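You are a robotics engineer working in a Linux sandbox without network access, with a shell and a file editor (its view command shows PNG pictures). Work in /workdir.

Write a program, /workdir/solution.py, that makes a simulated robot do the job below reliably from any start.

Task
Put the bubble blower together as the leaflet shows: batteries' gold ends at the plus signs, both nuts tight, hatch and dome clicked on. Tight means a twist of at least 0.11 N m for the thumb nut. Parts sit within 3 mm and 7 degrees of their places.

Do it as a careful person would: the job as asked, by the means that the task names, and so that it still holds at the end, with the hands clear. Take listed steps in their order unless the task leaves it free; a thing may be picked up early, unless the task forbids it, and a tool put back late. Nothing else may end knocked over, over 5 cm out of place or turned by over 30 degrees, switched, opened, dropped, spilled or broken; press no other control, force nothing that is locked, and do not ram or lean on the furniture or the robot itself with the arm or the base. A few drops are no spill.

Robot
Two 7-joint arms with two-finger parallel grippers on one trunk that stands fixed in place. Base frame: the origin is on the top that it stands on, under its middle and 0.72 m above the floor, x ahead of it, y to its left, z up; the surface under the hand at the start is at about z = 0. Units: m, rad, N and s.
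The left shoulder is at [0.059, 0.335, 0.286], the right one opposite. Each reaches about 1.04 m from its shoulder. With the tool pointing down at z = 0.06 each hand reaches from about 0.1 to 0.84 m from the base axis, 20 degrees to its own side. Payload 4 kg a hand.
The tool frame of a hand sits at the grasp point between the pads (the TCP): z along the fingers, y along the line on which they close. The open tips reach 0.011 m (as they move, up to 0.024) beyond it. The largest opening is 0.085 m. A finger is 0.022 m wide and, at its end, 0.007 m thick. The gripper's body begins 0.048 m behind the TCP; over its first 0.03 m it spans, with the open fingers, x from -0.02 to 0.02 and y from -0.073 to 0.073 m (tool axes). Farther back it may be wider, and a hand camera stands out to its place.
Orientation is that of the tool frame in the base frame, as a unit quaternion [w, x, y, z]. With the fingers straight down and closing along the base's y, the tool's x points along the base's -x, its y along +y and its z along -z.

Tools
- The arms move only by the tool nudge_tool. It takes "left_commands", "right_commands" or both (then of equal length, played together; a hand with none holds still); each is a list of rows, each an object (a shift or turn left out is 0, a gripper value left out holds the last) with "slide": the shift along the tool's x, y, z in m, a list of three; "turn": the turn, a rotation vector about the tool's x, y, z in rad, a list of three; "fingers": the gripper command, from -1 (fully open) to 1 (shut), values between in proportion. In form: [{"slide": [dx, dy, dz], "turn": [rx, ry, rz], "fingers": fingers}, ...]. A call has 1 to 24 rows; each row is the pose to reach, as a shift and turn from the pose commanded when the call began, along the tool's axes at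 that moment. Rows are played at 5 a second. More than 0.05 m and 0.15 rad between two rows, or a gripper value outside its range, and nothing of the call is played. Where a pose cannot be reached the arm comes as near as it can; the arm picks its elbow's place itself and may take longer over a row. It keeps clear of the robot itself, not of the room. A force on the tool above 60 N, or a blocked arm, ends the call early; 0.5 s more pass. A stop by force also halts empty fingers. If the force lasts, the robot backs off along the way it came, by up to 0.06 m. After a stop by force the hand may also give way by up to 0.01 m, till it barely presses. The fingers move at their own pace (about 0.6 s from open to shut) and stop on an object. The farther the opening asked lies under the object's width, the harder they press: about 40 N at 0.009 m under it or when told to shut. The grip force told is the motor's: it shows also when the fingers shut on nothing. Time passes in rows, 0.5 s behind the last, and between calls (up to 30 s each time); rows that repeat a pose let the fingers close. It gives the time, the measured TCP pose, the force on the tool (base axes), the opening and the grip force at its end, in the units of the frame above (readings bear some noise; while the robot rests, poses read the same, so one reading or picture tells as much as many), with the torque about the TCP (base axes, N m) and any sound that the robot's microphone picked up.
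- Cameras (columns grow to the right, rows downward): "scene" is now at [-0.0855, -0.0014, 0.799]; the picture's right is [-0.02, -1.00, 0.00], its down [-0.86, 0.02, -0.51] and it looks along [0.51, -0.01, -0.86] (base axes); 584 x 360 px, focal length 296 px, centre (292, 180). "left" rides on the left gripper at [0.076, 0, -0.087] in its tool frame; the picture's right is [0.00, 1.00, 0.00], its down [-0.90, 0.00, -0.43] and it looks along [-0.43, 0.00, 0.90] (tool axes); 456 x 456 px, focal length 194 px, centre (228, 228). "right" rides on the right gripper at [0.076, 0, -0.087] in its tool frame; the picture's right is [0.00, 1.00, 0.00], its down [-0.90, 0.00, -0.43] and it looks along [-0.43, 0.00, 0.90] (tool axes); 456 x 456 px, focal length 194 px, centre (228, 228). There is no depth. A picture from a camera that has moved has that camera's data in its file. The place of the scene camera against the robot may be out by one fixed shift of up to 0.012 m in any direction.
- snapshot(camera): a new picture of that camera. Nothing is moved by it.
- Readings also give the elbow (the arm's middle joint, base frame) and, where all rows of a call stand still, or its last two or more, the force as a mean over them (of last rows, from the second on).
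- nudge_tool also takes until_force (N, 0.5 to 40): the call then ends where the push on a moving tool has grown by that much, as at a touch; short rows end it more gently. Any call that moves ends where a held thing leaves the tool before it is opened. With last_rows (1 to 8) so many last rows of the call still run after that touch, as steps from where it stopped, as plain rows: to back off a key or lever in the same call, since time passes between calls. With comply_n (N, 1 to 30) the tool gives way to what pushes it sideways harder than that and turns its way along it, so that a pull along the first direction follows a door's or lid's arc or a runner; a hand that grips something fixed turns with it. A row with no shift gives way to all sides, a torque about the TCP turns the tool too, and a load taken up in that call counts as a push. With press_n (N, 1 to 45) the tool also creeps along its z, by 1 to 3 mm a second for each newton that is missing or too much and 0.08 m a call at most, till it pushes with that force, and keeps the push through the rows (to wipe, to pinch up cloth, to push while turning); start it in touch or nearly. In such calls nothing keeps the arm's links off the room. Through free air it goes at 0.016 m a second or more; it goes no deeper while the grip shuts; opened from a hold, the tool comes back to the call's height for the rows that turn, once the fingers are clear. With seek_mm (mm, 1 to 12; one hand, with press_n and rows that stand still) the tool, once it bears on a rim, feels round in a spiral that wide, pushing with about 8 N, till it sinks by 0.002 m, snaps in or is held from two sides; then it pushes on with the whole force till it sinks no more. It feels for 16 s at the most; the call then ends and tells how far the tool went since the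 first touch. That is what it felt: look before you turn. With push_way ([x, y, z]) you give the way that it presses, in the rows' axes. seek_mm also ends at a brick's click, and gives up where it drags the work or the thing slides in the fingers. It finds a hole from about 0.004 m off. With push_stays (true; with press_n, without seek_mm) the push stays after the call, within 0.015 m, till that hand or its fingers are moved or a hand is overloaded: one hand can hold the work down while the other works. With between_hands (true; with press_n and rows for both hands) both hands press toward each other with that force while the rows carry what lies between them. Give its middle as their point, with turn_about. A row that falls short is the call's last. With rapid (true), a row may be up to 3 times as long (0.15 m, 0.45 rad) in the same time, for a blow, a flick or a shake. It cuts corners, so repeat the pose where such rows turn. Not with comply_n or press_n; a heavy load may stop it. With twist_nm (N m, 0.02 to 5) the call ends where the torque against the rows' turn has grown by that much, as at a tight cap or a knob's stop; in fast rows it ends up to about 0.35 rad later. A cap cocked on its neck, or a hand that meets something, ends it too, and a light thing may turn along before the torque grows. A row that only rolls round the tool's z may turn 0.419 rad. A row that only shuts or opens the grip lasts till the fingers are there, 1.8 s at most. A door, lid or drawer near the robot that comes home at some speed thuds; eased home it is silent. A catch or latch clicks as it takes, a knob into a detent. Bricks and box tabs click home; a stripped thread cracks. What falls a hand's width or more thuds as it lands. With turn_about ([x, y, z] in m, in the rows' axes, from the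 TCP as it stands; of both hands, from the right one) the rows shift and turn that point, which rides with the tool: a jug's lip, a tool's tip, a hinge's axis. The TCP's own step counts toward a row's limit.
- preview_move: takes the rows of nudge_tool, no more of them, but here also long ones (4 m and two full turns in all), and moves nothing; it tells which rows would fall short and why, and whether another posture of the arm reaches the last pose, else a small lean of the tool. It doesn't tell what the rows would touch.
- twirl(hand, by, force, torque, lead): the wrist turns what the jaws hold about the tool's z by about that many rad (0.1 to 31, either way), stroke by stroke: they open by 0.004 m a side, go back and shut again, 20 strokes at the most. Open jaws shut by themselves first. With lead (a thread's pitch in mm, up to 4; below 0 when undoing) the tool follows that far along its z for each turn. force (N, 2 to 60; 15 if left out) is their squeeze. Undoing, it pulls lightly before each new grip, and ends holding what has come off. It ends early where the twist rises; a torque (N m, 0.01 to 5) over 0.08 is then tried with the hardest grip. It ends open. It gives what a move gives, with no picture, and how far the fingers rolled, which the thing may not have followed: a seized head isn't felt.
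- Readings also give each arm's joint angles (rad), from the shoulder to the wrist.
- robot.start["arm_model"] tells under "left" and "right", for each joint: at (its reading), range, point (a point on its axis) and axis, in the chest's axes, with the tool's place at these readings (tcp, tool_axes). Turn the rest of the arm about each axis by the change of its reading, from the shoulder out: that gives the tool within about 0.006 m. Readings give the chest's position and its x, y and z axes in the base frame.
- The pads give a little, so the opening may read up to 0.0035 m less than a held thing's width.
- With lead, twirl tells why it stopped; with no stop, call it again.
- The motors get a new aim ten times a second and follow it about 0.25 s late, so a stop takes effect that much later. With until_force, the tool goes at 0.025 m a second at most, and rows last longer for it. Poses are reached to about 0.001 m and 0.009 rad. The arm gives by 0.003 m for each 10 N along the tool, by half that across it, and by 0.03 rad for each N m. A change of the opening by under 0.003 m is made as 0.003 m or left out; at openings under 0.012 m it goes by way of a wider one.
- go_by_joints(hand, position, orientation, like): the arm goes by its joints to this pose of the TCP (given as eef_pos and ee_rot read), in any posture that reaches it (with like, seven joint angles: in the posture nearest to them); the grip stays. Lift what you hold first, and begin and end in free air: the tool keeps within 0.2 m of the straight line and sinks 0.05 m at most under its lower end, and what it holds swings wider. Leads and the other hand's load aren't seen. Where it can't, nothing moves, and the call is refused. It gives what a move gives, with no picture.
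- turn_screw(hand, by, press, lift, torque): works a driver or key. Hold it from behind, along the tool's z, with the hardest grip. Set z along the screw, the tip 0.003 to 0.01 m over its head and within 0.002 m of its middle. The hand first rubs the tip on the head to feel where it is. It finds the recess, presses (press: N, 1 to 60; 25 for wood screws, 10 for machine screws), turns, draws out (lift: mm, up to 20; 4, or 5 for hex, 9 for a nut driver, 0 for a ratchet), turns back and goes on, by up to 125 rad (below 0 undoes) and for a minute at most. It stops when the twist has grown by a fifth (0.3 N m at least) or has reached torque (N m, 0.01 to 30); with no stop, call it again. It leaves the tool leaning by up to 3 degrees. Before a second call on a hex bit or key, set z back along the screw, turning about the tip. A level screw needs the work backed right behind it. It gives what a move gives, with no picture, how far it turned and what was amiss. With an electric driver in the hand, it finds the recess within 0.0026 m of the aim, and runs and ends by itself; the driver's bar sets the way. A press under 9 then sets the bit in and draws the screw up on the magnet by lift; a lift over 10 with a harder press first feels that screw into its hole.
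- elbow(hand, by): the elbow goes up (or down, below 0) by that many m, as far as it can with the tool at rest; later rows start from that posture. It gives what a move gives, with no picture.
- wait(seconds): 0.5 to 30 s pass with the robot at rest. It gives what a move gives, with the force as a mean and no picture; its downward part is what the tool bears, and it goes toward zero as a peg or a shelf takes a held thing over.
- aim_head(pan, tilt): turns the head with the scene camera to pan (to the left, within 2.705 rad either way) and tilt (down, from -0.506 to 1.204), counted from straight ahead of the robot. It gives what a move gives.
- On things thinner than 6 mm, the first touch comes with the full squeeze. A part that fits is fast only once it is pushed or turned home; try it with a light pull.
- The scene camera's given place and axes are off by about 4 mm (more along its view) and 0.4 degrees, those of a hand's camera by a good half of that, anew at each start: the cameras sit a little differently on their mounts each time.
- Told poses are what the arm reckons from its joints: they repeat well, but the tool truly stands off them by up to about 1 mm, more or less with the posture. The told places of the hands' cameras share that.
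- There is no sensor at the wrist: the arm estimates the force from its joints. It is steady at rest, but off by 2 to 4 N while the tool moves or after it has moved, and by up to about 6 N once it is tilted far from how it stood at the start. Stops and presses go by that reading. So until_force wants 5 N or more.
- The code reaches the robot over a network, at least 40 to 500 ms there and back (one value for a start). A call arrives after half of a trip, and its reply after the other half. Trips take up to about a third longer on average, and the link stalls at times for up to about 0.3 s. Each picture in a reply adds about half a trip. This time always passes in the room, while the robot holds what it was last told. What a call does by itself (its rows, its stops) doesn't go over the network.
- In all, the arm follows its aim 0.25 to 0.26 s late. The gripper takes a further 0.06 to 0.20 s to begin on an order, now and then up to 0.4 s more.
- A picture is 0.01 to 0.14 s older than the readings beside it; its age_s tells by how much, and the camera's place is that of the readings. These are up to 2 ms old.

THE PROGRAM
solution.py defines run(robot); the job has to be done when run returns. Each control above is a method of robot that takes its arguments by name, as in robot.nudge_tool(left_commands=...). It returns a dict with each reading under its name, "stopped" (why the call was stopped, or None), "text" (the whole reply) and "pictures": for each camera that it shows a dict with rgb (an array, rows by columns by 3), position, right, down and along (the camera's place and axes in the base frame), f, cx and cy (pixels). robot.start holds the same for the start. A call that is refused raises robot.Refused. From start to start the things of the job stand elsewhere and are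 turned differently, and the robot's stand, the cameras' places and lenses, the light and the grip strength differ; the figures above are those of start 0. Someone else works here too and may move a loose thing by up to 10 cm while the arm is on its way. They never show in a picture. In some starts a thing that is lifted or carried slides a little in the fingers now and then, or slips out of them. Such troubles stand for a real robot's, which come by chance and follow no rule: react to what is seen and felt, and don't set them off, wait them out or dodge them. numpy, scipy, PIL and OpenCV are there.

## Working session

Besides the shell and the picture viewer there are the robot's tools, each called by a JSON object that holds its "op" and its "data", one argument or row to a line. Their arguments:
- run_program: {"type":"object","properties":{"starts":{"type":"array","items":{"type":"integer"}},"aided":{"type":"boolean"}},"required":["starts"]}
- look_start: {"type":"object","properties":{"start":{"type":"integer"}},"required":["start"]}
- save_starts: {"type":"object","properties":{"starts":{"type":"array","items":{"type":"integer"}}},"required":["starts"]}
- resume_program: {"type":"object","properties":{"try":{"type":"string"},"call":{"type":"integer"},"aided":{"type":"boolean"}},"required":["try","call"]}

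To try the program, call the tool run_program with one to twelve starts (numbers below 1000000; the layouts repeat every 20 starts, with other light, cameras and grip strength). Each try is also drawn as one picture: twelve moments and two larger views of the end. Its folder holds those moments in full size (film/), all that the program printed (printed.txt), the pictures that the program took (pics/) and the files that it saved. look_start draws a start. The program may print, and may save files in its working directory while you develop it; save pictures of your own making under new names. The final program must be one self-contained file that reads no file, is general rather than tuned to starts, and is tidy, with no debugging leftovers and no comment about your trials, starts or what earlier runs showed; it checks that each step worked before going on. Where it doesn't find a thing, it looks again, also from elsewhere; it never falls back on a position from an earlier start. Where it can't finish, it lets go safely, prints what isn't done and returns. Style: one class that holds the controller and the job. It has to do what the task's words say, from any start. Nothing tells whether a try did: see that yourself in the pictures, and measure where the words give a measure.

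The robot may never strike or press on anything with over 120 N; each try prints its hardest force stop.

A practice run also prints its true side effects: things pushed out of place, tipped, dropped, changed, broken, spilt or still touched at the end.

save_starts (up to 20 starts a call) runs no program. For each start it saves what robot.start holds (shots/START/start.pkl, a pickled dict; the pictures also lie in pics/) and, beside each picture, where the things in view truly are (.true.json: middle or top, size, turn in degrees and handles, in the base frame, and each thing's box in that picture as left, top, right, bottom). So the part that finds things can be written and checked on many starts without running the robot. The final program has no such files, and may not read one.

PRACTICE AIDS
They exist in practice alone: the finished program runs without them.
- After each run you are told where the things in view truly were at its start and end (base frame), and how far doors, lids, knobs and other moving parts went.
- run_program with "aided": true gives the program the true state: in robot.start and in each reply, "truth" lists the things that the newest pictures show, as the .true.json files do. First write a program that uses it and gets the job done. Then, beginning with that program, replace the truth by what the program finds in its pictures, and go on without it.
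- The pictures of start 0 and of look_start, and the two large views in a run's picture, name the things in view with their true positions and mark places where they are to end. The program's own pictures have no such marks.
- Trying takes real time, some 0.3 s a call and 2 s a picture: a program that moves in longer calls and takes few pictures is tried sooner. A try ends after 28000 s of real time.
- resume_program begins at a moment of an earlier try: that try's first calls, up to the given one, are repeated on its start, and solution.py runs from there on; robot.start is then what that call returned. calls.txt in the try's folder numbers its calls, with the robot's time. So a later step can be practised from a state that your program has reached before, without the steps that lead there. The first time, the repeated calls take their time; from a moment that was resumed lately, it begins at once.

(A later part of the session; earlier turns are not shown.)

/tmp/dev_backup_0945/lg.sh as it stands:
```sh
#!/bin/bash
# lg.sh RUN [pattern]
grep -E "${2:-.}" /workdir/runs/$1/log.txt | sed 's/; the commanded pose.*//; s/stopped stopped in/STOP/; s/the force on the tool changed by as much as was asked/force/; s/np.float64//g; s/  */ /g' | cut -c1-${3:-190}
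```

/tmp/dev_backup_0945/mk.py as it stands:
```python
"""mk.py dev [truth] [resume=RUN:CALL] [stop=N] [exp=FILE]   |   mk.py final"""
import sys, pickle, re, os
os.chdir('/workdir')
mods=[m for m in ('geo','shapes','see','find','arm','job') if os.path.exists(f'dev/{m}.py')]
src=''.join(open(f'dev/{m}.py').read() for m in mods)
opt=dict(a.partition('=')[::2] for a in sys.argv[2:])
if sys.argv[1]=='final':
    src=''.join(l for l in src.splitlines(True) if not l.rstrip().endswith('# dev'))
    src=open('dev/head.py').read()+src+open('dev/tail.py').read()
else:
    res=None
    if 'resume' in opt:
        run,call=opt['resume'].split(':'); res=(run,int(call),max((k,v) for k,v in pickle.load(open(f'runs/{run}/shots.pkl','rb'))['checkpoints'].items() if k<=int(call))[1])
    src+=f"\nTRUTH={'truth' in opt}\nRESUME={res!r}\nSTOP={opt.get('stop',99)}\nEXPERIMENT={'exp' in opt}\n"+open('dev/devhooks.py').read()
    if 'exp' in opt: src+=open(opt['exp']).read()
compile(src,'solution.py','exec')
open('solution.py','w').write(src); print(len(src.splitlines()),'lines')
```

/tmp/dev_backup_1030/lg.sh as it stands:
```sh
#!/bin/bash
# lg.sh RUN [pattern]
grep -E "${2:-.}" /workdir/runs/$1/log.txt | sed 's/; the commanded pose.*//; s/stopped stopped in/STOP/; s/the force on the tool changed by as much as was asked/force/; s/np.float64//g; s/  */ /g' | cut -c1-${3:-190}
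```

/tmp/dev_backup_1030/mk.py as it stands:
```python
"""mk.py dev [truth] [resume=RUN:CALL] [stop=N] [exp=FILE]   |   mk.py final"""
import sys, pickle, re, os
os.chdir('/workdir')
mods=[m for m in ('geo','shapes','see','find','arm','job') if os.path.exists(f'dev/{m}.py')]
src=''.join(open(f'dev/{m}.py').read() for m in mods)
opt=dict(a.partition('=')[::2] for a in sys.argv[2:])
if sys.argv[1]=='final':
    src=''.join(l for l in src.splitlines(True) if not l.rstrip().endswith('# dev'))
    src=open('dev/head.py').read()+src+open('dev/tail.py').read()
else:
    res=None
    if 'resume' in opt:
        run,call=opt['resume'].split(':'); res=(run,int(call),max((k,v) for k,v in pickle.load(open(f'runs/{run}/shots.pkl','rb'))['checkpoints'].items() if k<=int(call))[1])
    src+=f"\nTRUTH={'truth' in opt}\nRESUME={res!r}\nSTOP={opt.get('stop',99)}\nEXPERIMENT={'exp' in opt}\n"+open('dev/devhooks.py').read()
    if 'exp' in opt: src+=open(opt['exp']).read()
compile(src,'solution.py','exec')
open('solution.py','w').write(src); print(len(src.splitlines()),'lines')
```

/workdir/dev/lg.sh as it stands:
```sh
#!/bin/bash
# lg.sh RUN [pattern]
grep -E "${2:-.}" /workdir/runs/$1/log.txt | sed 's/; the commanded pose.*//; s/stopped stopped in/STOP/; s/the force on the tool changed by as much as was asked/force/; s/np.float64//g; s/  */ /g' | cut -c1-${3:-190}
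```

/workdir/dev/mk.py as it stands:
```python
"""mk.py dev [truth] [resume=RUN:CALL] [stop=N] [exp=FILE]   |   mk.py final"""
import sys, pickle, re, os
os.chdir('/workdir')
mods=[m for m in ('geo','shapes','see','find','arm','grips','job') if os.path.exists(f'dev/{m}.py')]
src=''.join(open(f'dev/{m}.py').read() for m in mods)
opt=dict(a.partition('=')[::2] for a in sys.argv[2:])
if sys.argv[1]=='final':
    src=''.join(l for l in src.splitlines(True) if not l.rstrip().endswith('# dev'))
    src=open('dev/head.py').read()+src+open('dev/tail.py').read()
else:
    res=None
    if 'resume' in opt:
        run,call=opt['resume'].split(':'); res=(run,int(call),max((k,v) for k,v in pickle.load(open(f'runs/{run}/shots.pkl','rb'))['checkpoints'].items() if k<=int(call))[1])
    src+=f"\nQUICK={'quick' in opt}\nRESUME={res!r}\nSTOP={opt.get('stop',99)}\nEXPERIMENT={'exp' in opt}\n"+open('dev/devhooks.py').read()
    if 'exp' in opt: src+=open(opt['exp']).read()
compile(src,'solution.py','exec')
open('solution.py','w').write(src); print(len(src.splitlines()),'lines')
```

```bash
cd /workdir; sed -n 400,760p dev/job.py
```

```text
        for grey in (False, True):
            names = [name for name in self.missing() if name != "cover" and is_grey(self.shapes[name].paints[0]) == grey]
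            if names:
                self.discover(views, names)
        if not self.missing():
            self.leads = []

    def seek(self):
        """Looks for the missing things where they were last known, and then everywhere."""
        leads, self.leads = self.leads, []
        self.glide(raised(self.tool, max(0, 0.07 - lowest(self.tool, self.width))))
        for views in itertools.chain(map(self.circle, leads), self.tours()):
            self.take_stock(views)
            if not self.missing():
                return
        name = LEAFLET[self.steps_left()[0]][0]
        if not self.loose(name):
            raise RuntimeError(f"the {name} is nowhere to be seen")

    # ------------------------------------------------------------ choosing grips

    def reach(self, hand, tool):
        """How awkward a pose of the hand is for the arm, and its last joint's angle. None if it is out of reach."""
        joints, free = posture(self.arms[hand], tool)
        if free > 0.08 and posture(self.arms[hand], raised(tool, 0.07))[1] > 0.04:
            return Bag(cost=0.12 / free + 2.0 * (hand != self.hand), roll=joints[6])
        return None

    def strain(self, hand, tool, width, points, needed):
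        """Like reach, but nearness to the points counts too. None if there is less room than needed."""
        room = clearance(tool, width, points)
        reach = room >= needed and self.reach(hand, tool)
        return Bag(cost=reach.cost + 4 / (1 + room / MM), roll=reach.roll) if reach else None

    def pick(self, way, mesh, pose, hand, points, reach):
        """A way of holding a thing, with the opening and the cost for a hand to take it so. None if there is no room."""
        tool = pose @ way.hold
        failed = any(np.abs(tool - other).max() < 0.1 and np.abs(tool - other)[:3, 3].max() < 4 * MM for other in self.shunned)
        if failed or not above_ground(tool, way.width) or clearance(way.hold, way.width + 2 * MM, mesh.cloud) < 0:
            return None
        for gap, needed, extra in ((14 * MM, 1.5 * MM, 0), (7 * MM, 1.5 * MM, 1.5), (4 * MM, 0.2 * MM, 5)):
            room = min(clearance(lifted(tool, by), way.width + gap, points) for by in (0, 0.012))
            if room >= needed and all(clearance(inverse(pose) @ lifted(tool, by), way.width + gap, mesh.cloud) > 0.5 * MM
                                      for by in (0.005, 0.012, 0.02)):
                cost = way.cost + reach.cost + extra + 4 / (1 + room / MM) + 0.2 * abs(reach.roll - self.joints(hand)[6])
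                return Bag(**{**vars(way), "hand": hand, "gap": gap, "roll": reach.roll, "cost": cost, "goal": None})
        return None

    def direct(self, thing, pose, place, hand, tilt):
        """The cheapest way for a hand to take the thing from a pose straight into its place, or None."""
        best, mesh, points, ends = None, thing.mesh, self.obstacles(hand, thing), {}
        ways = [(way, self.reach(hand, pose @ way.hold)) for way in holds(mesh, tilt)]
        picks = [self.pick(way, mesh, pose, hand, points, reach) for way, reach in ways if reach]
        for pick in sorted(filter(None, picks), key=lambda pick: pick.cost):
            for turn in range(mesh.seats):
                if best and pick.cost + 0.3 > best.cost:
                    return best
                goal = place @ spin(z=2 * math.pi * turn / mesh.seats)
                tool = raised(self.body.pose @ goal @ pick.hold, mesh.path[-1, 2])
                key = (tool[:3] / [0.01, 0.01, 0.01, MM]).round().astype(int).tobytes(), pick.width
                if key not in ends:
                    ends[key] = self.strain(hand, tool, pick.width + 4 * MM, points, 0.4 * MM)
                if ends[key]:
                    outward = tool[:3, 0] @ unit(tool[:3, 3] - middle_of(self.body))
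                    cost = pick.cost + ends[key].cost + 0.3 * abs(ends[key].roll - pick.roll) + 0.3 * (1 + outward)
                    if not best or cost < best.cost:
                        best = Bag(**{**vars(pick), "cost": cost, "goal": goal})
        return best

    def indirect(self, thing, pose):
        """The cheapest way to pick the thing up from a pose in order to set it down better, or None."""
        best, points = None, {hand: self.obstacles(hand, thing) for hand in HANDS}
        for group, hand in itertools.product(pinches(thing.mesh, pose), HANDS):
            if best and group[0].cost + 1 > best.cost:
                break
            reach = self.reach(hand, pose @ group[0].hold)
            picks = (self.pick(way, thing.mesh, pose, hand, points[hand], reach) for way in (group if reach else []))
            for pick in itertools.islice(filter(None, picks), 4):
                best = pick if not best or pick.cost < best.cost else best
        return best

    def plan(self, thing, place):
        """A way to take the thing: straight to its place if there is one, else to set it down better. Or None."""
        tilts = (0, 12, -12, 24, -24, 36, -36) if thing.mesh.name in ("battery", "cover") else (0,)
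        for tilt in tilts if tilt_of(thing.pose) < 4 * DEG else ():
            ways = [self.direct(thing, thing.pose, place, hand, tilt * DEG) for hand in HANDS]
            if any(ways):
                return min(filter(None, ways), key=lambda way: way.cost)
        return self.indirect(thing, thing.pose)

    def free_spots(self, opening):
        """Poses of the tool that set the held thing down clear of everything, each with the pose in which it stays."""
        thing, hold, points = self.load.thing, inverse(self.load.pose), self.obstacles(self.hand)
        mesh, here, body = thing.mesh, middle_of(thing)[:2], middle_of(self.body)[:2]
        (lean,), (left,), _ = releases(mesh, hold[:3, :3], hold[None, :3, 3], self.width)
        taken = cKDTree(points[points[:, 2] < 0.07, :2])
        margin = 0.012 if mesh.name == "cover" else 0.045 if left > 0.1 else 0.03
        spots = np.array(list(itertools.product(np.arange(0.22, 0.73, 0.025), np.arange(-0.15, 0.31, 0.025))))
        costs = np.linalg.norm(spots - here, axis=1) + 0.6 * np.linalg.norm(spots - body, axis=1) + 0.15 * ~inside(MAT, spots)
        spots = spots[np.argsort(costs)]
        for spot, turn in itertools.product(spots[taken.query(spots)[0] > margin + 0.4 * mesh.radius], TURNS):
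            tool, ground = upright(yaw_of(self.tool @ DOWN) + turn, lean), MAT_TOP * inside(MAT, spot)
            pose = tool @ self.load.pose
            foot = min(lowest(tool, self.width) - 2 * MM, apply(pose, mesh.corners)[:, 2].min())
            tool = shift(*(spot - apply(pose, mesh.middle)[:2]), ground - foot) @ tool
            pose = righted(mesh, settled(mesh, tool @ self.load.pose, ground))
            flat = apply(pose, mesh.corners)[:, :2]
            if (inside(BENCH, flat, 0.015).all() and taken.query(apply(pose, mesh.cloud)[:, :2])[0].min() > margin
                    and above_ground(tool, self.width) and self.strain(self.hand, tool, opening, points, 5 * MM)):
                yield tool, pose

    def helps(self, thing, pose, place):
        """Whether the thing could go into its place from a pose, or at least be turned more upright."""
        if tilt_of(pose) < 4 * DEG:
            return any(self.direct(thing, pose, place, hand, 0) for hand in HANDS)
        way = self.indirect(thing, pose)
        return way is not None and way.askew < tilt_of(pose) - 10 * DEG

    # ------------------------------------------------------------ taking and putting down

    def take(self, thing, way):
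        """Looks closely at the thing and grips it. Tells whether the hand holds it."""
        mesh, opening, others = thing.mesh, way.width + way.gap, self.others(thing)
        doubt = 1 if way.goal is not None else 3
        grasp = thing.pose @ way.hold
        ahead = np.cross(grasp[:3, 1], [0, 0, 1])
        targets = [shift(*(far * ahead + [0, 0, 0.05])) @ grasp for far in (0.06, 0.03, 0.0)]
        if not self.travel([target for target in targets if posture(self.arms[self.hand], target)[1] > 0.05], opening):
            self.shunned.append(grasp)
            return False
        views = [self.look()]
        pose, share = fit(views, mesh, thing.pose, spread(3, 1, 0.7 * doubt, 5), others, COARSE)
        self.show("look", views, mesh, pose, others, share)  # dev
        if share < 0.48:
            return False
        grasp = pose @ way.hold
        above = lifted(grasp, apply(pose, mesh.corners)[:, 2].max() + 8 * MM - lowest(grasp, opening))
        if self.glide(above, 0.03) and self.glide(grasp, 0.005, until_force=12):
            views.append(self.look())
            pose, share = fit(views, mesh, pose, spread(1, 0.7, 0.5 * doubt, 2), others)
            self.show("near", views, mesh, pose, others, share)  # dev
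            self.set_fingers(0.0)
            view = self.look()
            held = inverse(view.tool) @ pose
            guess = view.tool @ shift(y=-apply(held, way.centre)[1]) @ held
            pose, share = fit([view], mesh, guess, doubt * spread(0.8, 0.1, 0.3, 2), others)
            self.show("held", [view], mesh, pose, others, share)  # dev
            self.log("width", self.width, way.width, self.state[self.hand + "_grasp_force"], "in hand", self.say(inverse(view.tool) @ pose @ way.hold))  # dev
            if abs(self.width - way.width) < 1.5 * MM * doubt and share > 0.45 - 0.05 * doubt:
                thing.pose = pose
                self.load = Bag(thing=thing, pose=inverse(view.tool) @ pose, width=self.width, opening=way.width + 4 * MM)
                return True
            self.set_fingers(opening)
        self.shunned.append(grasp)
        self.glide(above)
        return False

    def check_load(self, view):
        """Measures the held part anew. Tells whether it still sits in the fingers as it was taken."""
        thing = self.load.thing
        pose, share = fit([view], thing.mesh, thing.pose, spread(0.8, 0.1, 0.5, 2), self.others(thing))
        moved = apart(view, thing.mesh, pose, thing.pose)
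        self.show("load", [view], thing.mesh, pose, self.others(thing), share, round(moved, 2))  # dev
        if share < 0.4 or moved > 1.2 or abs(self.width - self.load.width) > 2 * MM:
            self.log("LOAD SHIFTED")  # dev
            return False
        self.load.pose = inverse(view.tool) @ pose
        self.carry()
        return True

    def let_go(self, opening):
        self.load = None
        self.set_fingers(opening)
        self.glide(raised(self.tool, 0.045), 0.012)

    def put_down(self, place):
        """Sets the held part on a free spot, if possible one from which it can be taken further."""
        thing, opening = self.load.thing, min(WIDEST, self.width + 0.018)
        spots = list(itertools.islice(self.free_spots(opening), 20))
        helpful = (spot for spot in spots if self.helps(thing, spot[1], place))
        for tool, _ in itertools.islice(itertools.chain(helpful, spots), 5):
            self.log("spot", self.say(tool), "->", self.say(_))  # dev
            if self.travel([raised(tool, 0.014)]):
                self.glide(raised(tool, -0.5 * MM), 0.002, until_force=6)
                if self.load:
                    self.let_go(opening)
                    self.lose(thing)
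            if not self.load:
                return
        raise RuntimeError(f"there is no way to put the {thing.mesh.name} down")

    # ------------------------------------------------------------ putting in

    def overlook(self, goal):
        """Poses from which the body shows beside the held part."""
        tool = raised(self.body.pose @ goal, max(0.056 - goal[2, 3], 0.024)) @ inverse(self.load.pose)
        ahead = -unit(tool[:3, 0] * [1, 1, 0])
        aside = np.cross(ahead, [0, 0, 1])
        options = [0.03 * ahead, 0 * ahead] if self.load.thing.mesh.name != "cover" else [
            far * ahead + side * aside + [0, 0, 0.03] for far in (0.14, 0.1, 0) for side in (0, 0.12, -0.12)]
        return [shift(*option) @ tool for option in options if posture(self.arms[self.hand], shift(*option) @ tool)[1] > 0.05]

    def approach(self, goal):
        """Brings the held part near its place and measures both. Gives the view from there, or None."""
        for _ in range(2):
            if not self.load or not self.travel(self.overlook(goal)):
                break
            view = self.look()
            if not self.check_load(view):
                break
            if self.refit_body([view]):
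                return view
            self.refind_body([view])
        return None

    def insert(self, goal):
        """Lowers the held part into its place. Tells whether it got as far as it goes without being fastened."""
        def tool_at(point, offset=(0, 0)):
            return self.body.pose @ shift(*offset) @ goal @ shift(*point) @ inverse(self.load.pose)

        mesh, views = self.load.thing.mesh, [self.approach(goal)]
        if not views[0]:
            return False
        hover = mesh.path[0] + [0, 0, 2.5 * MM]
        over = raised(tool_at(hover), self.tool[2, 3] - tool_at(hover)[2, 3])
        if not self.play(line(self.tool, over, 0.03) + [over] + line(over, tool_at(hover), 0.012)):
            return False
        for offset in np.array([(0, 0), (0, 0), (0.6, 0), (-0.6, 0), (0, 0.6), (0, -0.6)]) * MM:
            views.append(self.look())
            if not self.check_load(views[-1]):
                break
            self.refit_body(views, spread(1, 0.5, 0.15, 0.5), FINE)
            poses = [tool_at(point, offset) for point in mesh.path]
            self.heard = ""
            self.play(poses[:1] * 2 + sum((line(a, b, 0.005) for a, b in zip(poses, poses[1:])), []), until_force=7)
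            self.log("insert", offset, "tool", ((inverse(poses[-1]) @ self.tool)[:3, 3] * 1000).round(2), self.state[self.hand + "_contact_force"])  # dev
            if self.load and self.tool[2, 3] - poses[-1][2, 3] < mesh.proud + 2.5 * MM:
                return True
            if not self.load or not self.glide(tool_at(hover), 0.005):
                break
            views = []
        return False

    def twirl(self, by, torque):
        """Turns the nut between the fingers. Tells whether its twist rose to the torque."""
        self.note(self.robot.twirl(hand=self.hand, by=by, force=15, torque=torque, lead=math.copysign(THREAD_PITCH, by)))
        self.log("twirl", by, torque, self.extra(), self.state["stopped"], self.say(self.tool))  # dev
        return "rose to the torque" in str(self.state["stopped"])

    def tighten(self):
        """Runs the held nut down until it is snug, then tightens it by short turns. Tells whether it is tight."""
        self.load, turned, torque = None, 0.0, SNUG
        for _ in range(12):
            heading = yaw_of(self.body.pose)
            risen = self.twirl(31 if torque == SNUG else 0.4, torque)
            turned += self.state["fingers rolled"]
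            view = self.look()
            if not self.refit_body([view], spread(3, 0.5, 0.15, 3)):
                self.find_body([[view]])
            if risen and turned < 3 * 2 * math.pi:
                self.twirl(-turned - math.pi, TIGHT)
                break
            if risen and torque > SNUG:
                return True
            dragged = abs(wrap(yaw_of(self.body.pose) - heading)) > 8 * DEG
            torque = TIGHT if risen else JUST_TIGHT if dragged else SNUG
        return False

    def click(self):
        """Pushes the held part home and eases off again. Tells whether it snapped in."""
        for push in (20, 30):
            if self.load and "snap" not in self.heard:
                self.glide(raised(self.tool, -0.02), 0.001, until_force=push)
                self.log("click", self.heard, self.state["stopped"], self.say(self.tool), self.state[self.hand + "_contact_force"])  # dev
                self.glide(raised(self.tool, max(0.0, self.state[self.hand + "_contact_force"][2] - 3) * GIVE), 0.003)
                self.log("eased", self.say(self.tool), self.state[self.hand + "_contact_force"])  # dev
        return "snap" in self.heard

    def install(self, step):
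        """One attempt to bring a part nearer to being in its place. What goes wrong leaves the part loose or lost."""
        name, place = LEAFLET[step]
        ways = ((thing, self.plan(thing, place)) for thing in self.loose(name))
        thing, way = next(((thing, way) for thing, way in ways if way), (self.loose(name)[0], None))
        self.log("==", name, way and (way.hand, round(way.cost, 1), "direct" if way.goal is not None else f"PINCH to {way.askew / DEG:.0f}", way.gap, self.say(thing.pose @ way.hold)))  # dev
        if way:
            self.use(way.hand)
            if way.hand not in self.mounts:
                self.calibrate()
        else:
            self.shunned = []
        if not way or not self.take(thing, way):
            return self.lose(thing)
        if way.goal is None or not self.insert(way.goal):
            return self.put_down(place) if self.load else None
        opening = self.load.opening
        fast = self.tighten() if name == "nut" else step > COVER_STEP and self.click()
        self.let_go(max(opening, self.width))
        thing.pose, thing.step = self.body.pose @ way.goal, step
        self.log("placed", name, fast, self.truth(name))  # dev
        if not fast:
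            self.verify(thing)

    def verify(self, thing):
        """Looks from two sides whether a part that was let go is in its place."""
        step, views = thing.step, [self.look()] + self.circle(middle_of(thing), 1)
        self.refit_body(views)
        self.confirm(thing, views)
        self.log("verified", thing.mesh.name, thing.step, self.truth(thing.mesh.name))  # dev
        if step > COVER_STEP:
            thing.step = step if thing.mesh.name != "nut" and self.sits(thing, step, 1.2 * MM) else None

    # ------------------------------------------------------------ the whole job

    def assemble(self):
        tries, reviewed = [0] * len(LEAFLET), False
        while self.steps_left():
            step = self.steps_left()[0]
            name = LEAFLET[step][0]
            self.checkpoint(step)  # dev
            tries[step] += 1
            if tries[step] > MOST_TRIES:
                raise RuntimeError(f"the {name} does not go into its place")
            if step > COVER_STEP > self.body.step:
                self.body.mesh, self.body.step = self.shapes["closed toy"], COVER_STEP
                self.things = [thing for thing in self.things if thing.step is None or thing is self.body]
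            if self.leads or not self.loose(name):
                self.seek()
            elif step == COVER_STEP and not reviewed:
                self.take_stock(self.circle(middle_of(self.body)))
                reviewed = True
            else:
                self.install(step)
                reviewed = False

    def work(self):
        self.use("right")
        views = self.find_body(self.tours())
        self.things.append(self.body)
        self.discover(views, ["cover"])
        self.calibrate()
        for view in views:
            view.camera = view.told @ self.mounts[self.hand]
        self.take_stock(views)
        self.assemble()

    def withdraw(self):
        """Lowers whatever the hand still holds until it touches, lets go, and moves the hand clear."""
        if self.load:
            self.glide(raised(self.tool, -self.foot_at(self.tool, self.width)), 0.004, until_force=6)
            self.let_go(self.width + 0.01)
        self.park()

    def run(self):
        for stage in (self.work, self.withdraw):
            try:
                stage()
            except (RuntimeError, self.robot.Refused) as trouble:
                self.trace()  # dev
                print("Stopped:", trouble)
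        left = ", ".join(LEAFLET[step][0] for step in self.steps_left())
        print(f"Not done: {left}." if left else "The bubble blower is put together.")
```

```bash
cd /workdir; python dev/mk.py dev quick
```

```text
2059 lines
```

{"op": "run_program", "data": {
  "starts": [104,107,109,111],
  "aided": true
}}

```text
start 104: the program ran to its end; ended at 627 s after 434 calls; force stops 0; side effects: none; picture: runs/025_start104/film.png
truly, at the start (base frame, m): bubble blower body middle [0.563, 0.091, 0.029], turned -89.0 degrees; toy motor middle [0.44, -0.122, 0.014], turned 74.0 degrees; soap pump middle [0.171, 0.163, 0.008], turned 35.0 degrees; toy speaker middle [0.277, 0.077, 0.017], turned -14.0 degrees; soap tank middle [0.417, -0.005, 0.02], turned -71.0 degrees; toy trigger middle [0.116, 0.044, 0.019], turned -11.0 degrees; large gear middle [0.234, 0.18, 0.009], turned -134.0 degrees; small gear middle [0.342, 0.198, 0.009], turned 63.0 degrees; bubble blower cover middle [0.837, 0.064, 0.026], turned 104.0 degrees; fan wheel middle [0.383, 0.075, 0.015], turned -77.0 degrees; bubble nozzle middle [0.339, -0.021, 0.02], turned -146.0 degrees; battery middle [0.84, -0.086, 0.013], turned 180.0 degrees; toy switch middle [0.085, 0.134, 0.019], turned -116.0 degrees; battery middle [0.755, -0.086, 0.013], turned 180.0 degrees; thumb nut middle [0.322, -0.161, 0.014], turned 132.0 degrees; thumb nut middle [0.229, -0.084, 0.014], turned -70.0 degrees
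truly, at the end (base frame, m): bubble blower body middle [0.564, 0.091, 0.029], turned -89.0 degrees; toy trigger middle [0.565, 0.129, 0.023], turned -89.0 degrees; bubble blower cover middle [0.564, 0.102, 0.042], turned -89.0 degrees; bubble nozzle middle [0.611, -0.014, 0.024], turned -90.0 degrees; battery middle [0.517, 0.184, 0.025], turned -180.0 degrees; thumb nut middle [0.628, 0.192, 0.056], turned 180.0 degrees; thumb nut middle [0.626, 0.02, 0.056], turned -30.0 degrees; battery hatch middle [0.516, 0.172, 0.047], turned -89.0 degrees; gold dome middle [0.601, 0.112, 0.064], turned 130.0 degrees; bubble blower leaflet middle [0.52, -0.305, 0.133], turned 180.0 degrees
The bubble blower is put together.
end sim 627 wall 1245 cpu 93

start 107: the program ran to its end; ended at 757 s after 443 calls; force stops 0; side effects: none; picture: runs/025_start107/film.png
truly, at the start (base frame, m): bubble blower body middle [0.512, 0.046, 0.029], turned 180.0 degrees; toy motor middle [0.346, -0.072, 0.014], turned -95.0 degrees; soap pump middle [0.265, 0.157, 0.016], turned -112.0 degrees; toy speaker middle [0.343, 0.093, 0.017], turned 58.0 degrees; soap tank middle [0.27, 0.051, 0.02], turned -114.0 degrees; toy trigger middle [0.126, 0.054, 0.019], turned -170.0 degrees; large gear middle [0.341, 0.15, 0.013], turned 143.0 degrees; small gear middle [0.23, 0.107, 0.015], turned -97.0 degrees; bubble blower cover middle [0.812, 0.068, 0.026], turned 103.0 degrees; fan wheel middle [0.33, 0.038, 0.015], turned 180.0 degrees; bubble nozzle middle [0.258, -0.046, 0.02], turned 90.0 degrees; battery middle [0.84, -0.086, 0.013], turned 180.0 degrees; toy switch middle [0.119, 0.162, 0.006], turned -42.0 degrees; battery middle [0.755, -0.086, 0.013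], turned 180.0 degrees; thumb nut middle [0.297, -0.149, 0.014], turned -54.0 degrees; thumb nut middle [0.23, -0.108, 0.014], turned 64.0 degrees
truly, at the end (base frame, m): bubble blower body middle [0.512, 0.045, 0.029], turned 180.0 degrees; toy motor middle [0.343, -0.076, 0.014], turned -30.0 degrees; soap pump middle [0.265, 0.157, 0.016], turned -112.0 degrees; toy speaker middle [0.607, 0.018, 0.021], turned 75.0 degrees; soap tank middle [0.27, 0.051, 0.02], turned -114.0 degrees; toy trigger middle [0.126, 0.054, 0.019], turned -170.0 degrees; large gear middle [0.341, 0.15, 0.013], turned 142.0 degrees; small gear middle [0.23, 0.107, 0.015], turned -97.0 degrees; bubble blower cover middle [0.812, 0.068, 0.026], turned 103.0 degrees; fan wheel middle [0.33, 0.038, 0.015], turned 180.0 degrees; bubble nozzle middle [0.258, -0.046, 0.02], turned 90.0 degrees; battery middle [0.84, -0.086, 0.013], turned -180.0 degrees; battery middle [0.755, -0.086, 0.013], turned -180.0 degrees; thumb nut middle [0.297, -0.149, 0.014], turned -54.0 degrees; thumb nut middle [0.23, -0.108, 0.014], turned 64.0 degrees; battery hatch middle [0.165, -0.042, 0.016], turned -90.0 degrees
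Stopped: the motor does not go into its place
Stopped: the right hand cannot get out of the way
Not done: motor, nozzle, tank, pump, trigger, fan, small gear, large gear, battery, battery, cover, nut, nut, dome, hatch.
end sim 757 wall 1288 cpu 182

start 109: the program ran to its end; ended at 549 s after 383 calls; force stops 0; side effects: none; picture: runs/025_start109/film.png
truly, at the start (base frame, m): bubble blower body middle [0.512, 0.046, 0.029], turned 180.0 degrees; toy motor middle [0.408, -0.1, 0.014], turned 25.0 degrees; soap pump middle [0.339, -0.003, 0.02], turned -113.0 degrees; toy speaker middle [0.222, 0.164, 0.012], turned 175.0 degrees; soap tank middle [0.296, 0.198, 0.014], turned -163.0 degrees; toy trigger middle [0.127, 0.039, 0.019], turned -170.0 degrees; large gear middle [0.273, 0.059, 0.015], turned -108.0 degrees; small gear middle [0.339, 0.058, 0.015], turned 94.0 degrees; bubble blower cover middle [0.861, 0.111, 0.026], turned 162.0 degrees; fan wheel middle [0.38, 0.198, 0.009], turned -151.0 degrees; bubble nozzle middle [0.24, -0.058, 0.02], turned -23.0 degrees; battery middle [0.84, -0.086, 0.013], turned 180.0 degrees; toy switch middle [0.105, 0.122, 0.019], turned 99.0 degrees; battery middle [0.755, -0.086, 0.013], turned 180.0 degrees; thumb nut middle [0.297, -0.127, 0.014], turned 38.0 degrees; thumb nut middle [0.169, -0.148, 0.014], turned -10.0 degrees
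truly, at the end (base frame, m): bubble blower body middle [0.513, 0.045, 0.029], turned 180.0 degrees; toy trigger middle [0.551, 0.044, 0.023], turned 180.0 degrees; bubble blower cover middle [0.524, 0.046, 0.042], turned -180.0 degrees; bubble nozzle middle [0.407, 0.0, 0.024], turned -180.0 degrees; thumb nut middle [0.613, -0.02, 0.056], turned 89.0 degrees; thumb nut middle [0.441, -0.016, 0.056], turned 1.0 degrees; battery hatch middle [0.594, 0.093, 0.047], turned 0.0 degrees; gold dome middle [0.533, 0.009, 0.064], turned -150.0 degrees; bubble blower leaflet middle [0.52, -0.305, 0.133], turned 180.0 degrees
The bubble blower is put together.
end sim 549 wall 1079 cpu 77

start 111: the program ran to its end; ended at 812 s after 464 calls; force stops 0; side effects: none; picture: runs/025_start111/film.png
truly, at the start (base frame, m): bubble blower body middle [0.552, 0.13, 0.029], turned 104.0 degrees; toy motor middle [0.415, -0.131, 0.014], turned 116.0 degrees; soap pump middle [0.221, 0.095, 0.02], turned 78.0 degrees; toy speaker middle [0.201, 0.196, 0.011], turned -146.0 degrees; soap tank middle [0.261, 0.195, 0.014], turned 15.0 degrees; toy trigger middle [0.165, 0.033, 0.019], turned -23.0 degrees; large gear middle [0.338, 0.189, 0.009], turned -17.0 degrees; small gear middle [0.347, 0.103, 0.015], turned 85.0 degrees; bubble blower cover middle [0.828, 0.092, 0.026], turned 68.0 degrees; fan wheel middle [0.399, 0.157, 0.012], turned -88.0 degrees; bubble nozzle middle [0.268, -0.18, 0.02], turned -37.0 degrees; battery middle [0.84, -0.086, 0.013], turned 180.0 degrees; toy switch middle [0.108, 0.053, 0.019], turned 22.0 degrees; battery middle [0.755, -0.086, 0.013], turned 180.0 degrees; thumb nut middle [0.329, -0.144, 0.014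], turned 61.0 degrees; thumb nut middle [0.193, -0.116, 0.014], turned 63.0 degrees
truly, at the end (base frame, m): bubble blower body middle [0.553, 0.127, 0.029], turned 103.0 degrees; toy trigger middle [0.56, 0.09, 0.023], turned 104.0 degrees; bubble blower cover middle [0.555, 0.117, 0.042], turned 104.0 degrees; battery middle [0.615, 0.072, 0.025], turned -167.0 degrees; thumb nut middle [0.513, 0.015, 0.056], turned 74.0 degrees; thumb nut middle [0.477, 0.183, 0.056], turned 132.0 degrees; battery hatch middle [0.618, 0.06, 0.047], turned 103.0 degrees; gold dome middle [0.522, 0.099, 0.064], turned -47.0 degrees; bubble blower leaflet middle [0.52, -0.305, 0.133], turned 180.0 degrees
The bubble blower is put together.
end sim 812 wall 1450 cpu 86
```

```bash
cd /workdir; dev/lg.sh 025_start107 'SLIP|NOT CONF|LOAD SH|MISS|no route|==|found|verified|click|stopped|elbow|untwist|spot' 230 | head -120
```

```text
[0|0] elbow [ 0.78 0.5 1.19 1.65 -0.48 1.32 -2.65] True
[12|3] elbow [-0.06 0.33 -0.7 1.52 0.22 1.36 2.48] True
[35|24] found cover #5/4 [810.2 79.8 6. ] yaw 102.9 tilt 0.0 0.78 4776 [] None err [ 0.8 0.6 -0.2] true tilt 0 yaw 103.0
[52|30] found hatch #8/2 [164.6 -42.4 6. ] yaw -90.1 tilt 0.0 0.78 775 [(577, 178), (576, 178)] None err [-0.4 -0.4 -0.2] true tilt 0 yaw -90.0
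[52|30] found tank #7/4 [269.8 50.8 6. ] yaw 66.1 tilt 0.0 0.76 396 [(352, 0), (308, 179)] None err [-0.2 -0.2 -0.8] true tilt 0 yaw -114.0
[52|30] found fan #9/2 [330. 37.8 6.1] yaw -179.8 tilt 0.0 0.7 382 [(185, 180), (143, 180)] None err [-0. -0.2 -0.4] true tilt 0 yaw 180.0
[52|30] found nozzle #7/4 [258. -60. 6.] yaw 89.6 tilt 1.3 0.78 373 [(254, 89), (227, 0)] None err [ 0.1 -0.3 -0.2] true tilt 0 yaw 90.0
[52|30] found nut #7/3 [ 229.7 -108.4 6.1] yaw -173.6 tilt 0.0 0.8 216 [(196, 180), (196, 180)] None err [-0.3 -0.4 -0.6] true tilt 0 yaw 64.0
[52|30] found switch #8/2 [109.9 152.7 6. ] yaw -133.2 tilt 90.0 0.72 191 [(181, 90), (177, 90)] None err [-0.8 -0.5 -0. ] true tilt 90 yaw -42.0
[52|30] found dome #9/4 [ 606.4 -140.2 6.1] yaw -134.8 tilt 0.0 0.65 180 [(128, 180), (124, 180)] None None
[52|30] found large gear #7/4 [340.7 146.9 4.9] yaw -99.2 tilt 19.6 0.73 178 [(52, 77), (49, 135)] None err [-0.3 -0.3 -0.1] true tilt 18 yaw 143.0
[52|30] found nut #8/2 [ 296.9 -149.2 6.1] yaw -116.7 tilt 0.0 0.79 154 [(137, 180), (137, 180)] None err [-0.1 -0.2 -0.6] true tilt 0 yaw -54.0
[52|30] found pump #7/4 [262.5 151. 3.7] yaw -111.2 tilt 26.8 0.74 153 [(121, 118), (116, 153)] None err [-0.2 -0.5 -0.4] true tilt 27 yaw -112.0
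[52|30] found small gear #7/3 [229.4 107.2 6.1] yaw -97.1 tilt 0.0 0.7 152 [(58, 115), (56, 180)] None err [-0.6 0.2 -0.4] true tilt 0 yaw -97.0
[52|30] found battery #0/4 [756.7 -87.1 5.9] yaw -179.5 tilt 0.0 0.75 141 [(48, 0), (38, 0)] None err [ 1.7 -1.1 -0.1] true tilt 9 yaw 180.0
[52|30] found battery #4/4 [842.1 -87.1 5.9] yaw -179.8 tilt 0.0 0.72 123 [(44, 0), (30, 0)] None err [ 2.1 -1.1 -0.1] true tilt 9 yaw 180.0
[52|30] found trigger #8/2 [128.4 34.7 6.1] yaw -170.5 tilt 0.1 0.76 156 [(53, 90), (51, 146)] None err [-0.8 0.2 -0.5] true tilt 0 yaw -170.0
[52|30] found motor #7/4 [346.9 -57.6 6. ] yaw -94.4 tilt 0.0 0.71 118 [(78, 90), (68, 90)] None err [-0.2 0.2 -0.4] true tilt 0 yaw -95.0
[52|30] found speaker #7/3 [342.9 93. 6. ] yaw -59.4 tilt 0.0 0.74 99 [(35, 180), (34, 180)] None err [-0.1 -0. -0.6] true tilt 0 yaw 58.0
[52|30] == switch ('right', 9.3, 'PINCH to 0', 0.014, '[126.1 169.9 28.8] yaw -133.2 tilt 30.0')
[93|37] spot [499.6 93.1 31.2] yaw -162.9 tilt 54.0 -> [520. 100. 6.] yaw -162.9 tilt 0.0
[107|43] elbow [ 1.62 1. 0.87 2.03 -0.15 -0.31 -0.84] True
[114|46] elbow [ 0.39 0.95 -0.63 1.23 -2.58 -1.13 2.38] True
[120|51] elbow [ 0.51 0.86 -0.68 1.46 -2.56 -1.03 2.63] True
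[124|54] found switch #19/4 [519.3 97.1 6. ] yaw 16.6 tilt 0.0 0.73 111 [(102, 179), (102, 179)] None err [ 1.3 -0.9 -0.9] true tilt 0 yaw 17.0
[124|54] == switch ('right', 2.4, 'direct', 0.014, '[519.3 97.1 44.3] yaw 16.6 tilt 0.0')
[124|54] elbow [ 0.34 0.67 -0.48 1.89 -2.52 -0.44 2.73] False
[129|55] no route ['[576.8 114.3 94.3] yaw 16.6 tilt 0.0', '[548. 105.7 94.3] yaw 16.6 tilt 0.0', '[519.3 97.1 94.3] yaw 16.6 tilt 0.0']
[130|56] elbow [ 0.4 0.64 -0.39 1.88 -2.66 -0.44 2.85] False
[133|57] no route ['[543.8 65.2 94.7] yaw -133.4 tilt 0.0', '[578.7 46.9 94.7] yaw -103.4 tilt 0.0', '[530.1 50.7 117.3] yaw -133.4 tilt 15.0']
[140|63] found switch #22/3 [519.3 97.1 6. ] yaw -163.9 tilt 0.0 0.74 120 [(108, 179), (108, 179)] None err [ 1.3 -0.9 -0.9] true tilt 0 yaw 17.0
[140|63] == switch ('right', 2.8, 'direct', 0.014, '[519.3 97.1 42.5] yaw -73.9 tilt 0.0')
[140|63] elbow [ 0.28 0.81 -0.56 1.5 -2.66 -0.98 2.97] False
[145|64] no route ['[536. 39.4 92.5] yaw -73.9 tilt 0.0', '[527.7 68.2 92.5] yaw -73.9 tilt 0.0', '[519.3 97.1 92.5] yaw -73.9 tilt 0.0']
[148|67] elbow [ 0.5 1.06 -0.73 1.03 -2.48 -1.26 2.81] True
[152|70] elbow [ 0.49 0.85 -0.71 1.5 -2.52 -1.02 2.59] True
[158|75] found switch #26/4 [519.3 97.2 6. ] yaw -163.1 tilt 0.0 0.75 120 [(110, 179), (110, 179)] None err [ 1.3 -0.8 -0.9] true tilt 0 yaw 17.0
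[158|75] == switch ('right', 3.3, 'direct', 0.014, '[519.3 97.2 44.3] yaw -163.1 tilt 0.0')
[158|75] elbow [ 0.31 0.94 -0.62 1.24 -2.6 -1.13 2.98] True
[178|89] STOP row 5 (right hand): force
[182|92] STOP row 5 (right hand): force
[191|100] verified switch 0 [([-64.0, 26.0, 17.0], -179, 0)]
[191|100] == speaker ('right', 2.6, 'direct', 0.014, '[344.2 92.2 43.7] yaw 0.6 tilt 0.0')
[191|100] elbow [ 0.39 0.85 -0.65 1.45 -2.58 -1.03 2.52] True
[195|101] no route ['[404.2 92.9 93.7] yaw 0.6 tilt 0.0', '[374.2 92.5 93.7] yaw 0.6 tilt 0.0', '[344.2 92.2 93.7] yaw 0.6 tilt 0.0']
[202|108] elbow [ 0.43 0.65 -0.64 1.88 -2.61 -0.78 2.32] True
[207|111] found speaker #39/4 [343.5 92.8 6. ] yaw -165.7 tilt 0.0 0.71 94 [(19, 180), (19, 180)] None err [ 0.5 -0.2 0.4] true tilt 0 yaw 58.0
[207|111] == speaker ('right', 2.6, 'direct', 0.014, '[343.5 92.8 43.7] yaw 14.3 tilt 0.0')
[207|111] elbow [ 0.53 0.82 -0.68 1.56 -2.55 -0.98 2.81] True
[213|112] no route ['[401.7 107.6 93.7] yaw 14.3 tilt 0.0', '[372.6 100.2 93.7] yaw 14.3 tilt 0.0', '[343.5 92.8 93.7] yaw 14.3 tilt 0.0']
[216|115] elbow [ 0.65 0.64 -0.72 1.95 -2.54 -0.78 2.48] True
[218|116] no route ['[310.2 -31.5 77.7] yaw -119.4 tilt 15.0', '[258.3 11.6 94.4] yaw -179.4 tilt 0.0', '[335.8 -37.6 77.7] yaw -89.4 tilt 15.0']
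[218|116] elbow [ 1.04 0.52 -0.14 1.96 -3.03 -0.67 2.95] False
[220|117] no route ['[386.4 16.9 94.4] yaw -119.3 tilt 0.0', '[424.7 7.5 94.4] yaw -89.3 tilt 0.0', '[357.9 44.1 94.4] yaw -149.3 tilt 0.0']
[220|117] elbow [ 1.04 0.52 -0.14 1.96 -3.03 -0.67 2.95] False
[222|118] no route ['[316.1 105.5 94.4] yaw -119.3 tilt 0.0', '[287.6 132.7 94.4] yaw -149.3 tilt 0.0', '[306.3 88. 117.1] yaw -119.3 tilt 15.0']
[222|118] found speaker #40/1 [344.2 92.9 6. ] yaw 0.3 tilt 0.0 0.75 131 [(21, 180), (21, 180)] None err [ 1.2 -0.1 0.4] true tilt 0 yaw 58.0
[222|118] == speaker ('right', 2.7, 'direct', 0.014, '[344.2 92.9 43.7] yaw 30.3 tilt 0.0')
[222|118] elbow [ 1.04 0.52 -0.14 1.96 -3.03 -0.67 2.95] False
[226|119] no route ['[396. 123.1 93.7] yaw 30.3 tilt 0.0', '[370.1 108. 93.7] yaw 30.3 tilt 0.0', '[344.2 92.9 93.7] yaw 30.3 tilt 0.0']
[228|120] elbow [ 1.04 0.52 -0.14 1.96 -3.03 -0.67 2.95] False
[229|121] no route ['[357.3 -36.6 94.4] yaw -119.3 tilt 0.0', '[328.8 -9.4 94.4] yaw -149.3 tilt 0.0', '[369.6 -14.6 77.7] yaw -119.3 tilt 15.0']
[229|121] elbow [ 1.04 0.52 -0.14 1.96 -3.03 -0.67 2.95] False
[231|122] no route ['[370.3 75.8 94.4] yaw -119.3 tilt 0.0', '[408.6 66.4 94.4] yaw -89.3 tilt 0.0', '[360.5 58.3 117.1] yaw -119.3 tilt 15.0']
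[235|126] found speaker #42/2 [343.4 93.1 6. ] yaw -165.5 tilt 0.0 0.73 96 [(15, 180), (15, 180)] None err [0.4 0.1 0.4] true tilt 0 yaw 58.0
[235|126] == speaker ('right', 2.7, 'direct', 0.014, '[343.4 93.1 43.7] yaw -15.5 tilt 0.0')
[235|126] elbow [ 0.8 0.47 -0.28 2.28 -2.46 -0.18 2.51] False
[240|127] no route ['[401.3 77.1 93.7] yaw -15.5 tilt 0.0', '[372.3 85.1 93.7] yaw -15.5 tilt 0.0', '[343.4 93.1 93.7] yaw -15.5 tilt 0.0']
[245|132] elbow [ 0.62 0.84 -0.74 1.57 -2.5 -1. 2.65] True
[252|137] found speaker #46/4 [343.9 92.9 6. ] yaw 57.9 tilt 0.0 0.7 93 [(16, 180), (16, 180)] None err [ 0.9 -0.1 0.4] true tilt 0 yaw 58.0
[252|137] == speaker ('right', 2.9, 'direct', 0.014, '[343.9 92.9 43.7] yaw -32.1 tilt 0.0')
[252|137] elbow [ 0.49 0.5 -0.44 2.26 -2.34 -0.23 2.57] False
[258|138] no route ['[394.8 61.1 93.7] yaw -32.1 tilt 0.0', '[369.4 77. 93.7] yaw -32.1 tilt 0.0', '[343.9 92.9 93.7] yaw -32.1 tilt 0.0']
[259|139] elbow [ 0.62 0.46 -0.28 2.26 -2.74 -0.2 2.96] False
[261|140] no route ['[371. 74.5 94.4] yaw -119.4 tilt 0.0', '[409.3 65.1 94.4] yaw -89.4 tilt 0.0', '[361.2 57. 117.1] yaw -119.4 tilt 15.0']
[269|146] found speaker #49/3 [343.9 92.9 6. ] yaw 16.5 tilt 0.0 0.7 102 [(18, 179), (18, 179)] None err [ 0.9 -0.1 0.4] true tilt 0 yaw 58.0
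[269|146] == speaker ('right', 3.0, 'direct', 0.014, '[343.9 92.9 43.7] yaw -43.5 tilt 0.0')
[269|146] elbow [ 0.31 0.66 -0.7 1.89 -2.57 -0.8 2.88] True
[273|147] no route ['[387.4 51.6 93.7] yaw -43.5 tilt 0.0', '[365.7 72.2 93.7] yaw -43.5 tilt 0.0', '[343.9 92.9 93.7] yaw -43.5 tilt 0.0']
[277|150] elbow [ 0.6 0.84 -0.77 1.58 -2.48 -1. 2.63] True
[286|157] found speaker #53/4 [343.9 92.9 6. ] yaw -30.0 tilt 0.0 0.71 93 [(15, 180), (15, 180)] None err [ 0.9 -0.1 0.4] true tilt 0 yaw 58.0
[286|157] == speaker ('right', 3.0, 'direct', 0.014, '[343.9 92.9 43.7] yaw -60.0 tilt 0.0')
[286|157] elbow [ 0.42 0.74 -0.63 1.68 -2.61 -0.9 2.93] True
[291|158] no route ['[373.9 41. 93.7] yaw -60.0 tilt 0.0', '[358.9 67. 93.7] yaw -60.0 tilt 0.0', '[343.9 92.9 93.7] yaw -60.0 tilt 0.0']
[294|161] elbow [ 0.67 0.76 -0.74 1.73 -2.51 -0.92 2.51] True
[300|166] elbow [ 0.33 0.66 -0.67 1.88 -2.59 -0.8 2.9 ] True
[304|169] found speaker #57/4 [343.9 92.8 6. ] yaw -166.6 tilt 0.0 0.69 91 [(18, 179), (18, 179)] None err [ 0.9 -0.2 0.4] true tilt 0 yaw 58.0
[304|169] == speaker ('right', 3.1, 'direct', 0.014, '[343.9 92.8 43.7] yaw -76.6 tilt 0.0')
[304|169] elbow [ 0.48 0.85 -0.77 1.55 -2.49 -1.02 2.76] True
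[310|170] no route ['[357.9 34.4 93.7] yaw -76.6 tilt 0.0', '[350.9 63.6 93.7] yaw -76.6 tilt 0.0', '[343.9 92.8 93.7] yaw -76.6 tilt 0.0']
[314|173] elbow [ 0.66 0.64 -0.69 1.94 -2.56 -0.77 2.5 ] True
[320|178] elbow [ 0.43 0.75 -0.63 1.67 -2.62 -0.9 2.93] True
[323|181] found speaker #61/4 [343.8 92.9 6. ] yaw -75.5 tilt 0.0 0.71 92 [(16, 180), (16, 180)] None err [ 0.8 -0.1 0.4] true tilt 0 yaw 58.0
[323|181] == speaker ('right', 3.1, 'direct', 0.014, '[343.8 92.9 43.7] yaw -105.5 tilt 0.0')
[323|181] elbow [ 0.62 0.82 -0.73 1.58 -2.51 -0.98 2.65] True
[328|182] no route ['[327.8 35.1 93.7] yaw -105.5 tilt 0.0', '[335.8 64. 93.7] yaw -105.5 tilt 0.0', '[343.8 92.9 93.7] yaw -105.5 tilt 0.0']
[333|187] elbow [ 0.32 0.66 -0.69 1.88 -2.56 -0.8 2.87] True
[338|190] elbow [ 0.52 0.82 -0.7 1.55 -2.55 -0.99 2.8 ] True
[342|193] found speaker #65/4 [343.8 92.8 6. ] yaw 13.4 tilt 0.0 0.64 81 [(11, 179), (11, 179)] None err [ 0.8 -0.2 0.4] true tilt 0 yaw 58.0
[342|193] == speaker ('right', 3.3, 'direct', 0.014, '[343.8 92.8 43.7] yaw -136.6 tilt 0.0')
[342|193] elbow [ 0.7 0.73 -0.67 1.74 -2.57 -0.87 2.56] True
[347|194] no route ['[300.2 51.6 93.7] yaw -136.6 tilt 0.0', '[322. 72.2 93.7] yaw -136.6 tilt 0.0', '[343.8 92.8 93.7] yaw -136.6 tilt 0.0']
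[349|195] elbow [ 0.99 0.63 -0.21 1.75 -2.97 -0.78 2.91] False
[350|196] no route ['[311.5 -31.4 77.7] yaw -119.9 tilt 15.0', '[260.1 12.2 94.4] yaw -179.9 tilt 0.0', '[337.1 -37.8 77.7] yaw -89.9 tilt 15.0']
[350|196] elbow [ 0.99 0.63 -0.21 1.75 -2.97 -0.78 2.91] False
[352|197] no route ['[386.2 18.7 94.4] yaw -119.9 tilt 0.0', '[424.4 9. 94.4] yaw -89.9 tilt 0.0', '[358. 46.2 94.4] yaw -149.9 tilt 0.0']
[357|201] found speaker #67/2 [343.7 92.8 6. ] yaw 42.8 tilt 0.0 0.73 97 [(17, 180), (17, 180)] None err [ 0.7 -0.2 0.4] true tilt 0 yaw 58.0
[357|201] == speaker ('right', 3.3, 'direct', 0.014, '[343.7 92.8 43.7] yaw 42.8 tilt 0.0')
[357|201] elbow [ 0.67 0.63 -0.68 1.95 -2.57 -0.76 2.51] True
[361|202] no route ['[387.8 133.6 93.7] yaw 42.8 tilt 0.0', '[365.7 113.2 93.7] yaw 42.8 tilt 0.0', '[343.7 92.8 93.7] yaw 42.8 tilt 0.0']
[367|207] elbow [ 0.5 0.85 -0.76 1.54 -2.49 -1.03 2.77] True
[371|210] elbow [ 0.7 0.73 -0.67 1.74 -2.58 -0.87 2.57] True
[375|213] found speaker #71/4 [343.8 92.9 6. ] yaw 13.4 tilt 0.0 0.68 85 [(17, 180), (17, 180)] None err [ 0.8 -0.1 0.4] true tilt 0 yaw 58.0
[375|213] == speaker ('right', 3.7, 'direct', 0.014, '[343.8 92.9 43.7] yaw -166.6 tilt 0.0')
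[402|230] elbow [ 0.32 1.09 -0.68 0.92 -2.52 -1.3 2.8 ] True
[406|233] verified speaker 1 [([-96.0, 27.0, 15.0], -105, 0)]
[406|233] == motor ('right', 3.2, 'direct', 0.014, '[347.9 -58.5 37.8] yaw -95.6 tilt 0.0')
[406|233] elbow [ 0.44 0.71 -0.39 1.74 -2.54 -0.54 2.46] False
[410|234] no route ['[ 342.1 -118.2 87.8] yaw -95.6 tilt 0.0', '[345. -88.3 87.8] yaw -95.6 tilt 0.0', '[347.9 -58.5 87.8] yaw -95.6 tilt 0.0']
[414|237] elbow [ 0.27 0.43 -0.8 2.35 -2.52 -0.57 2.63] True
```

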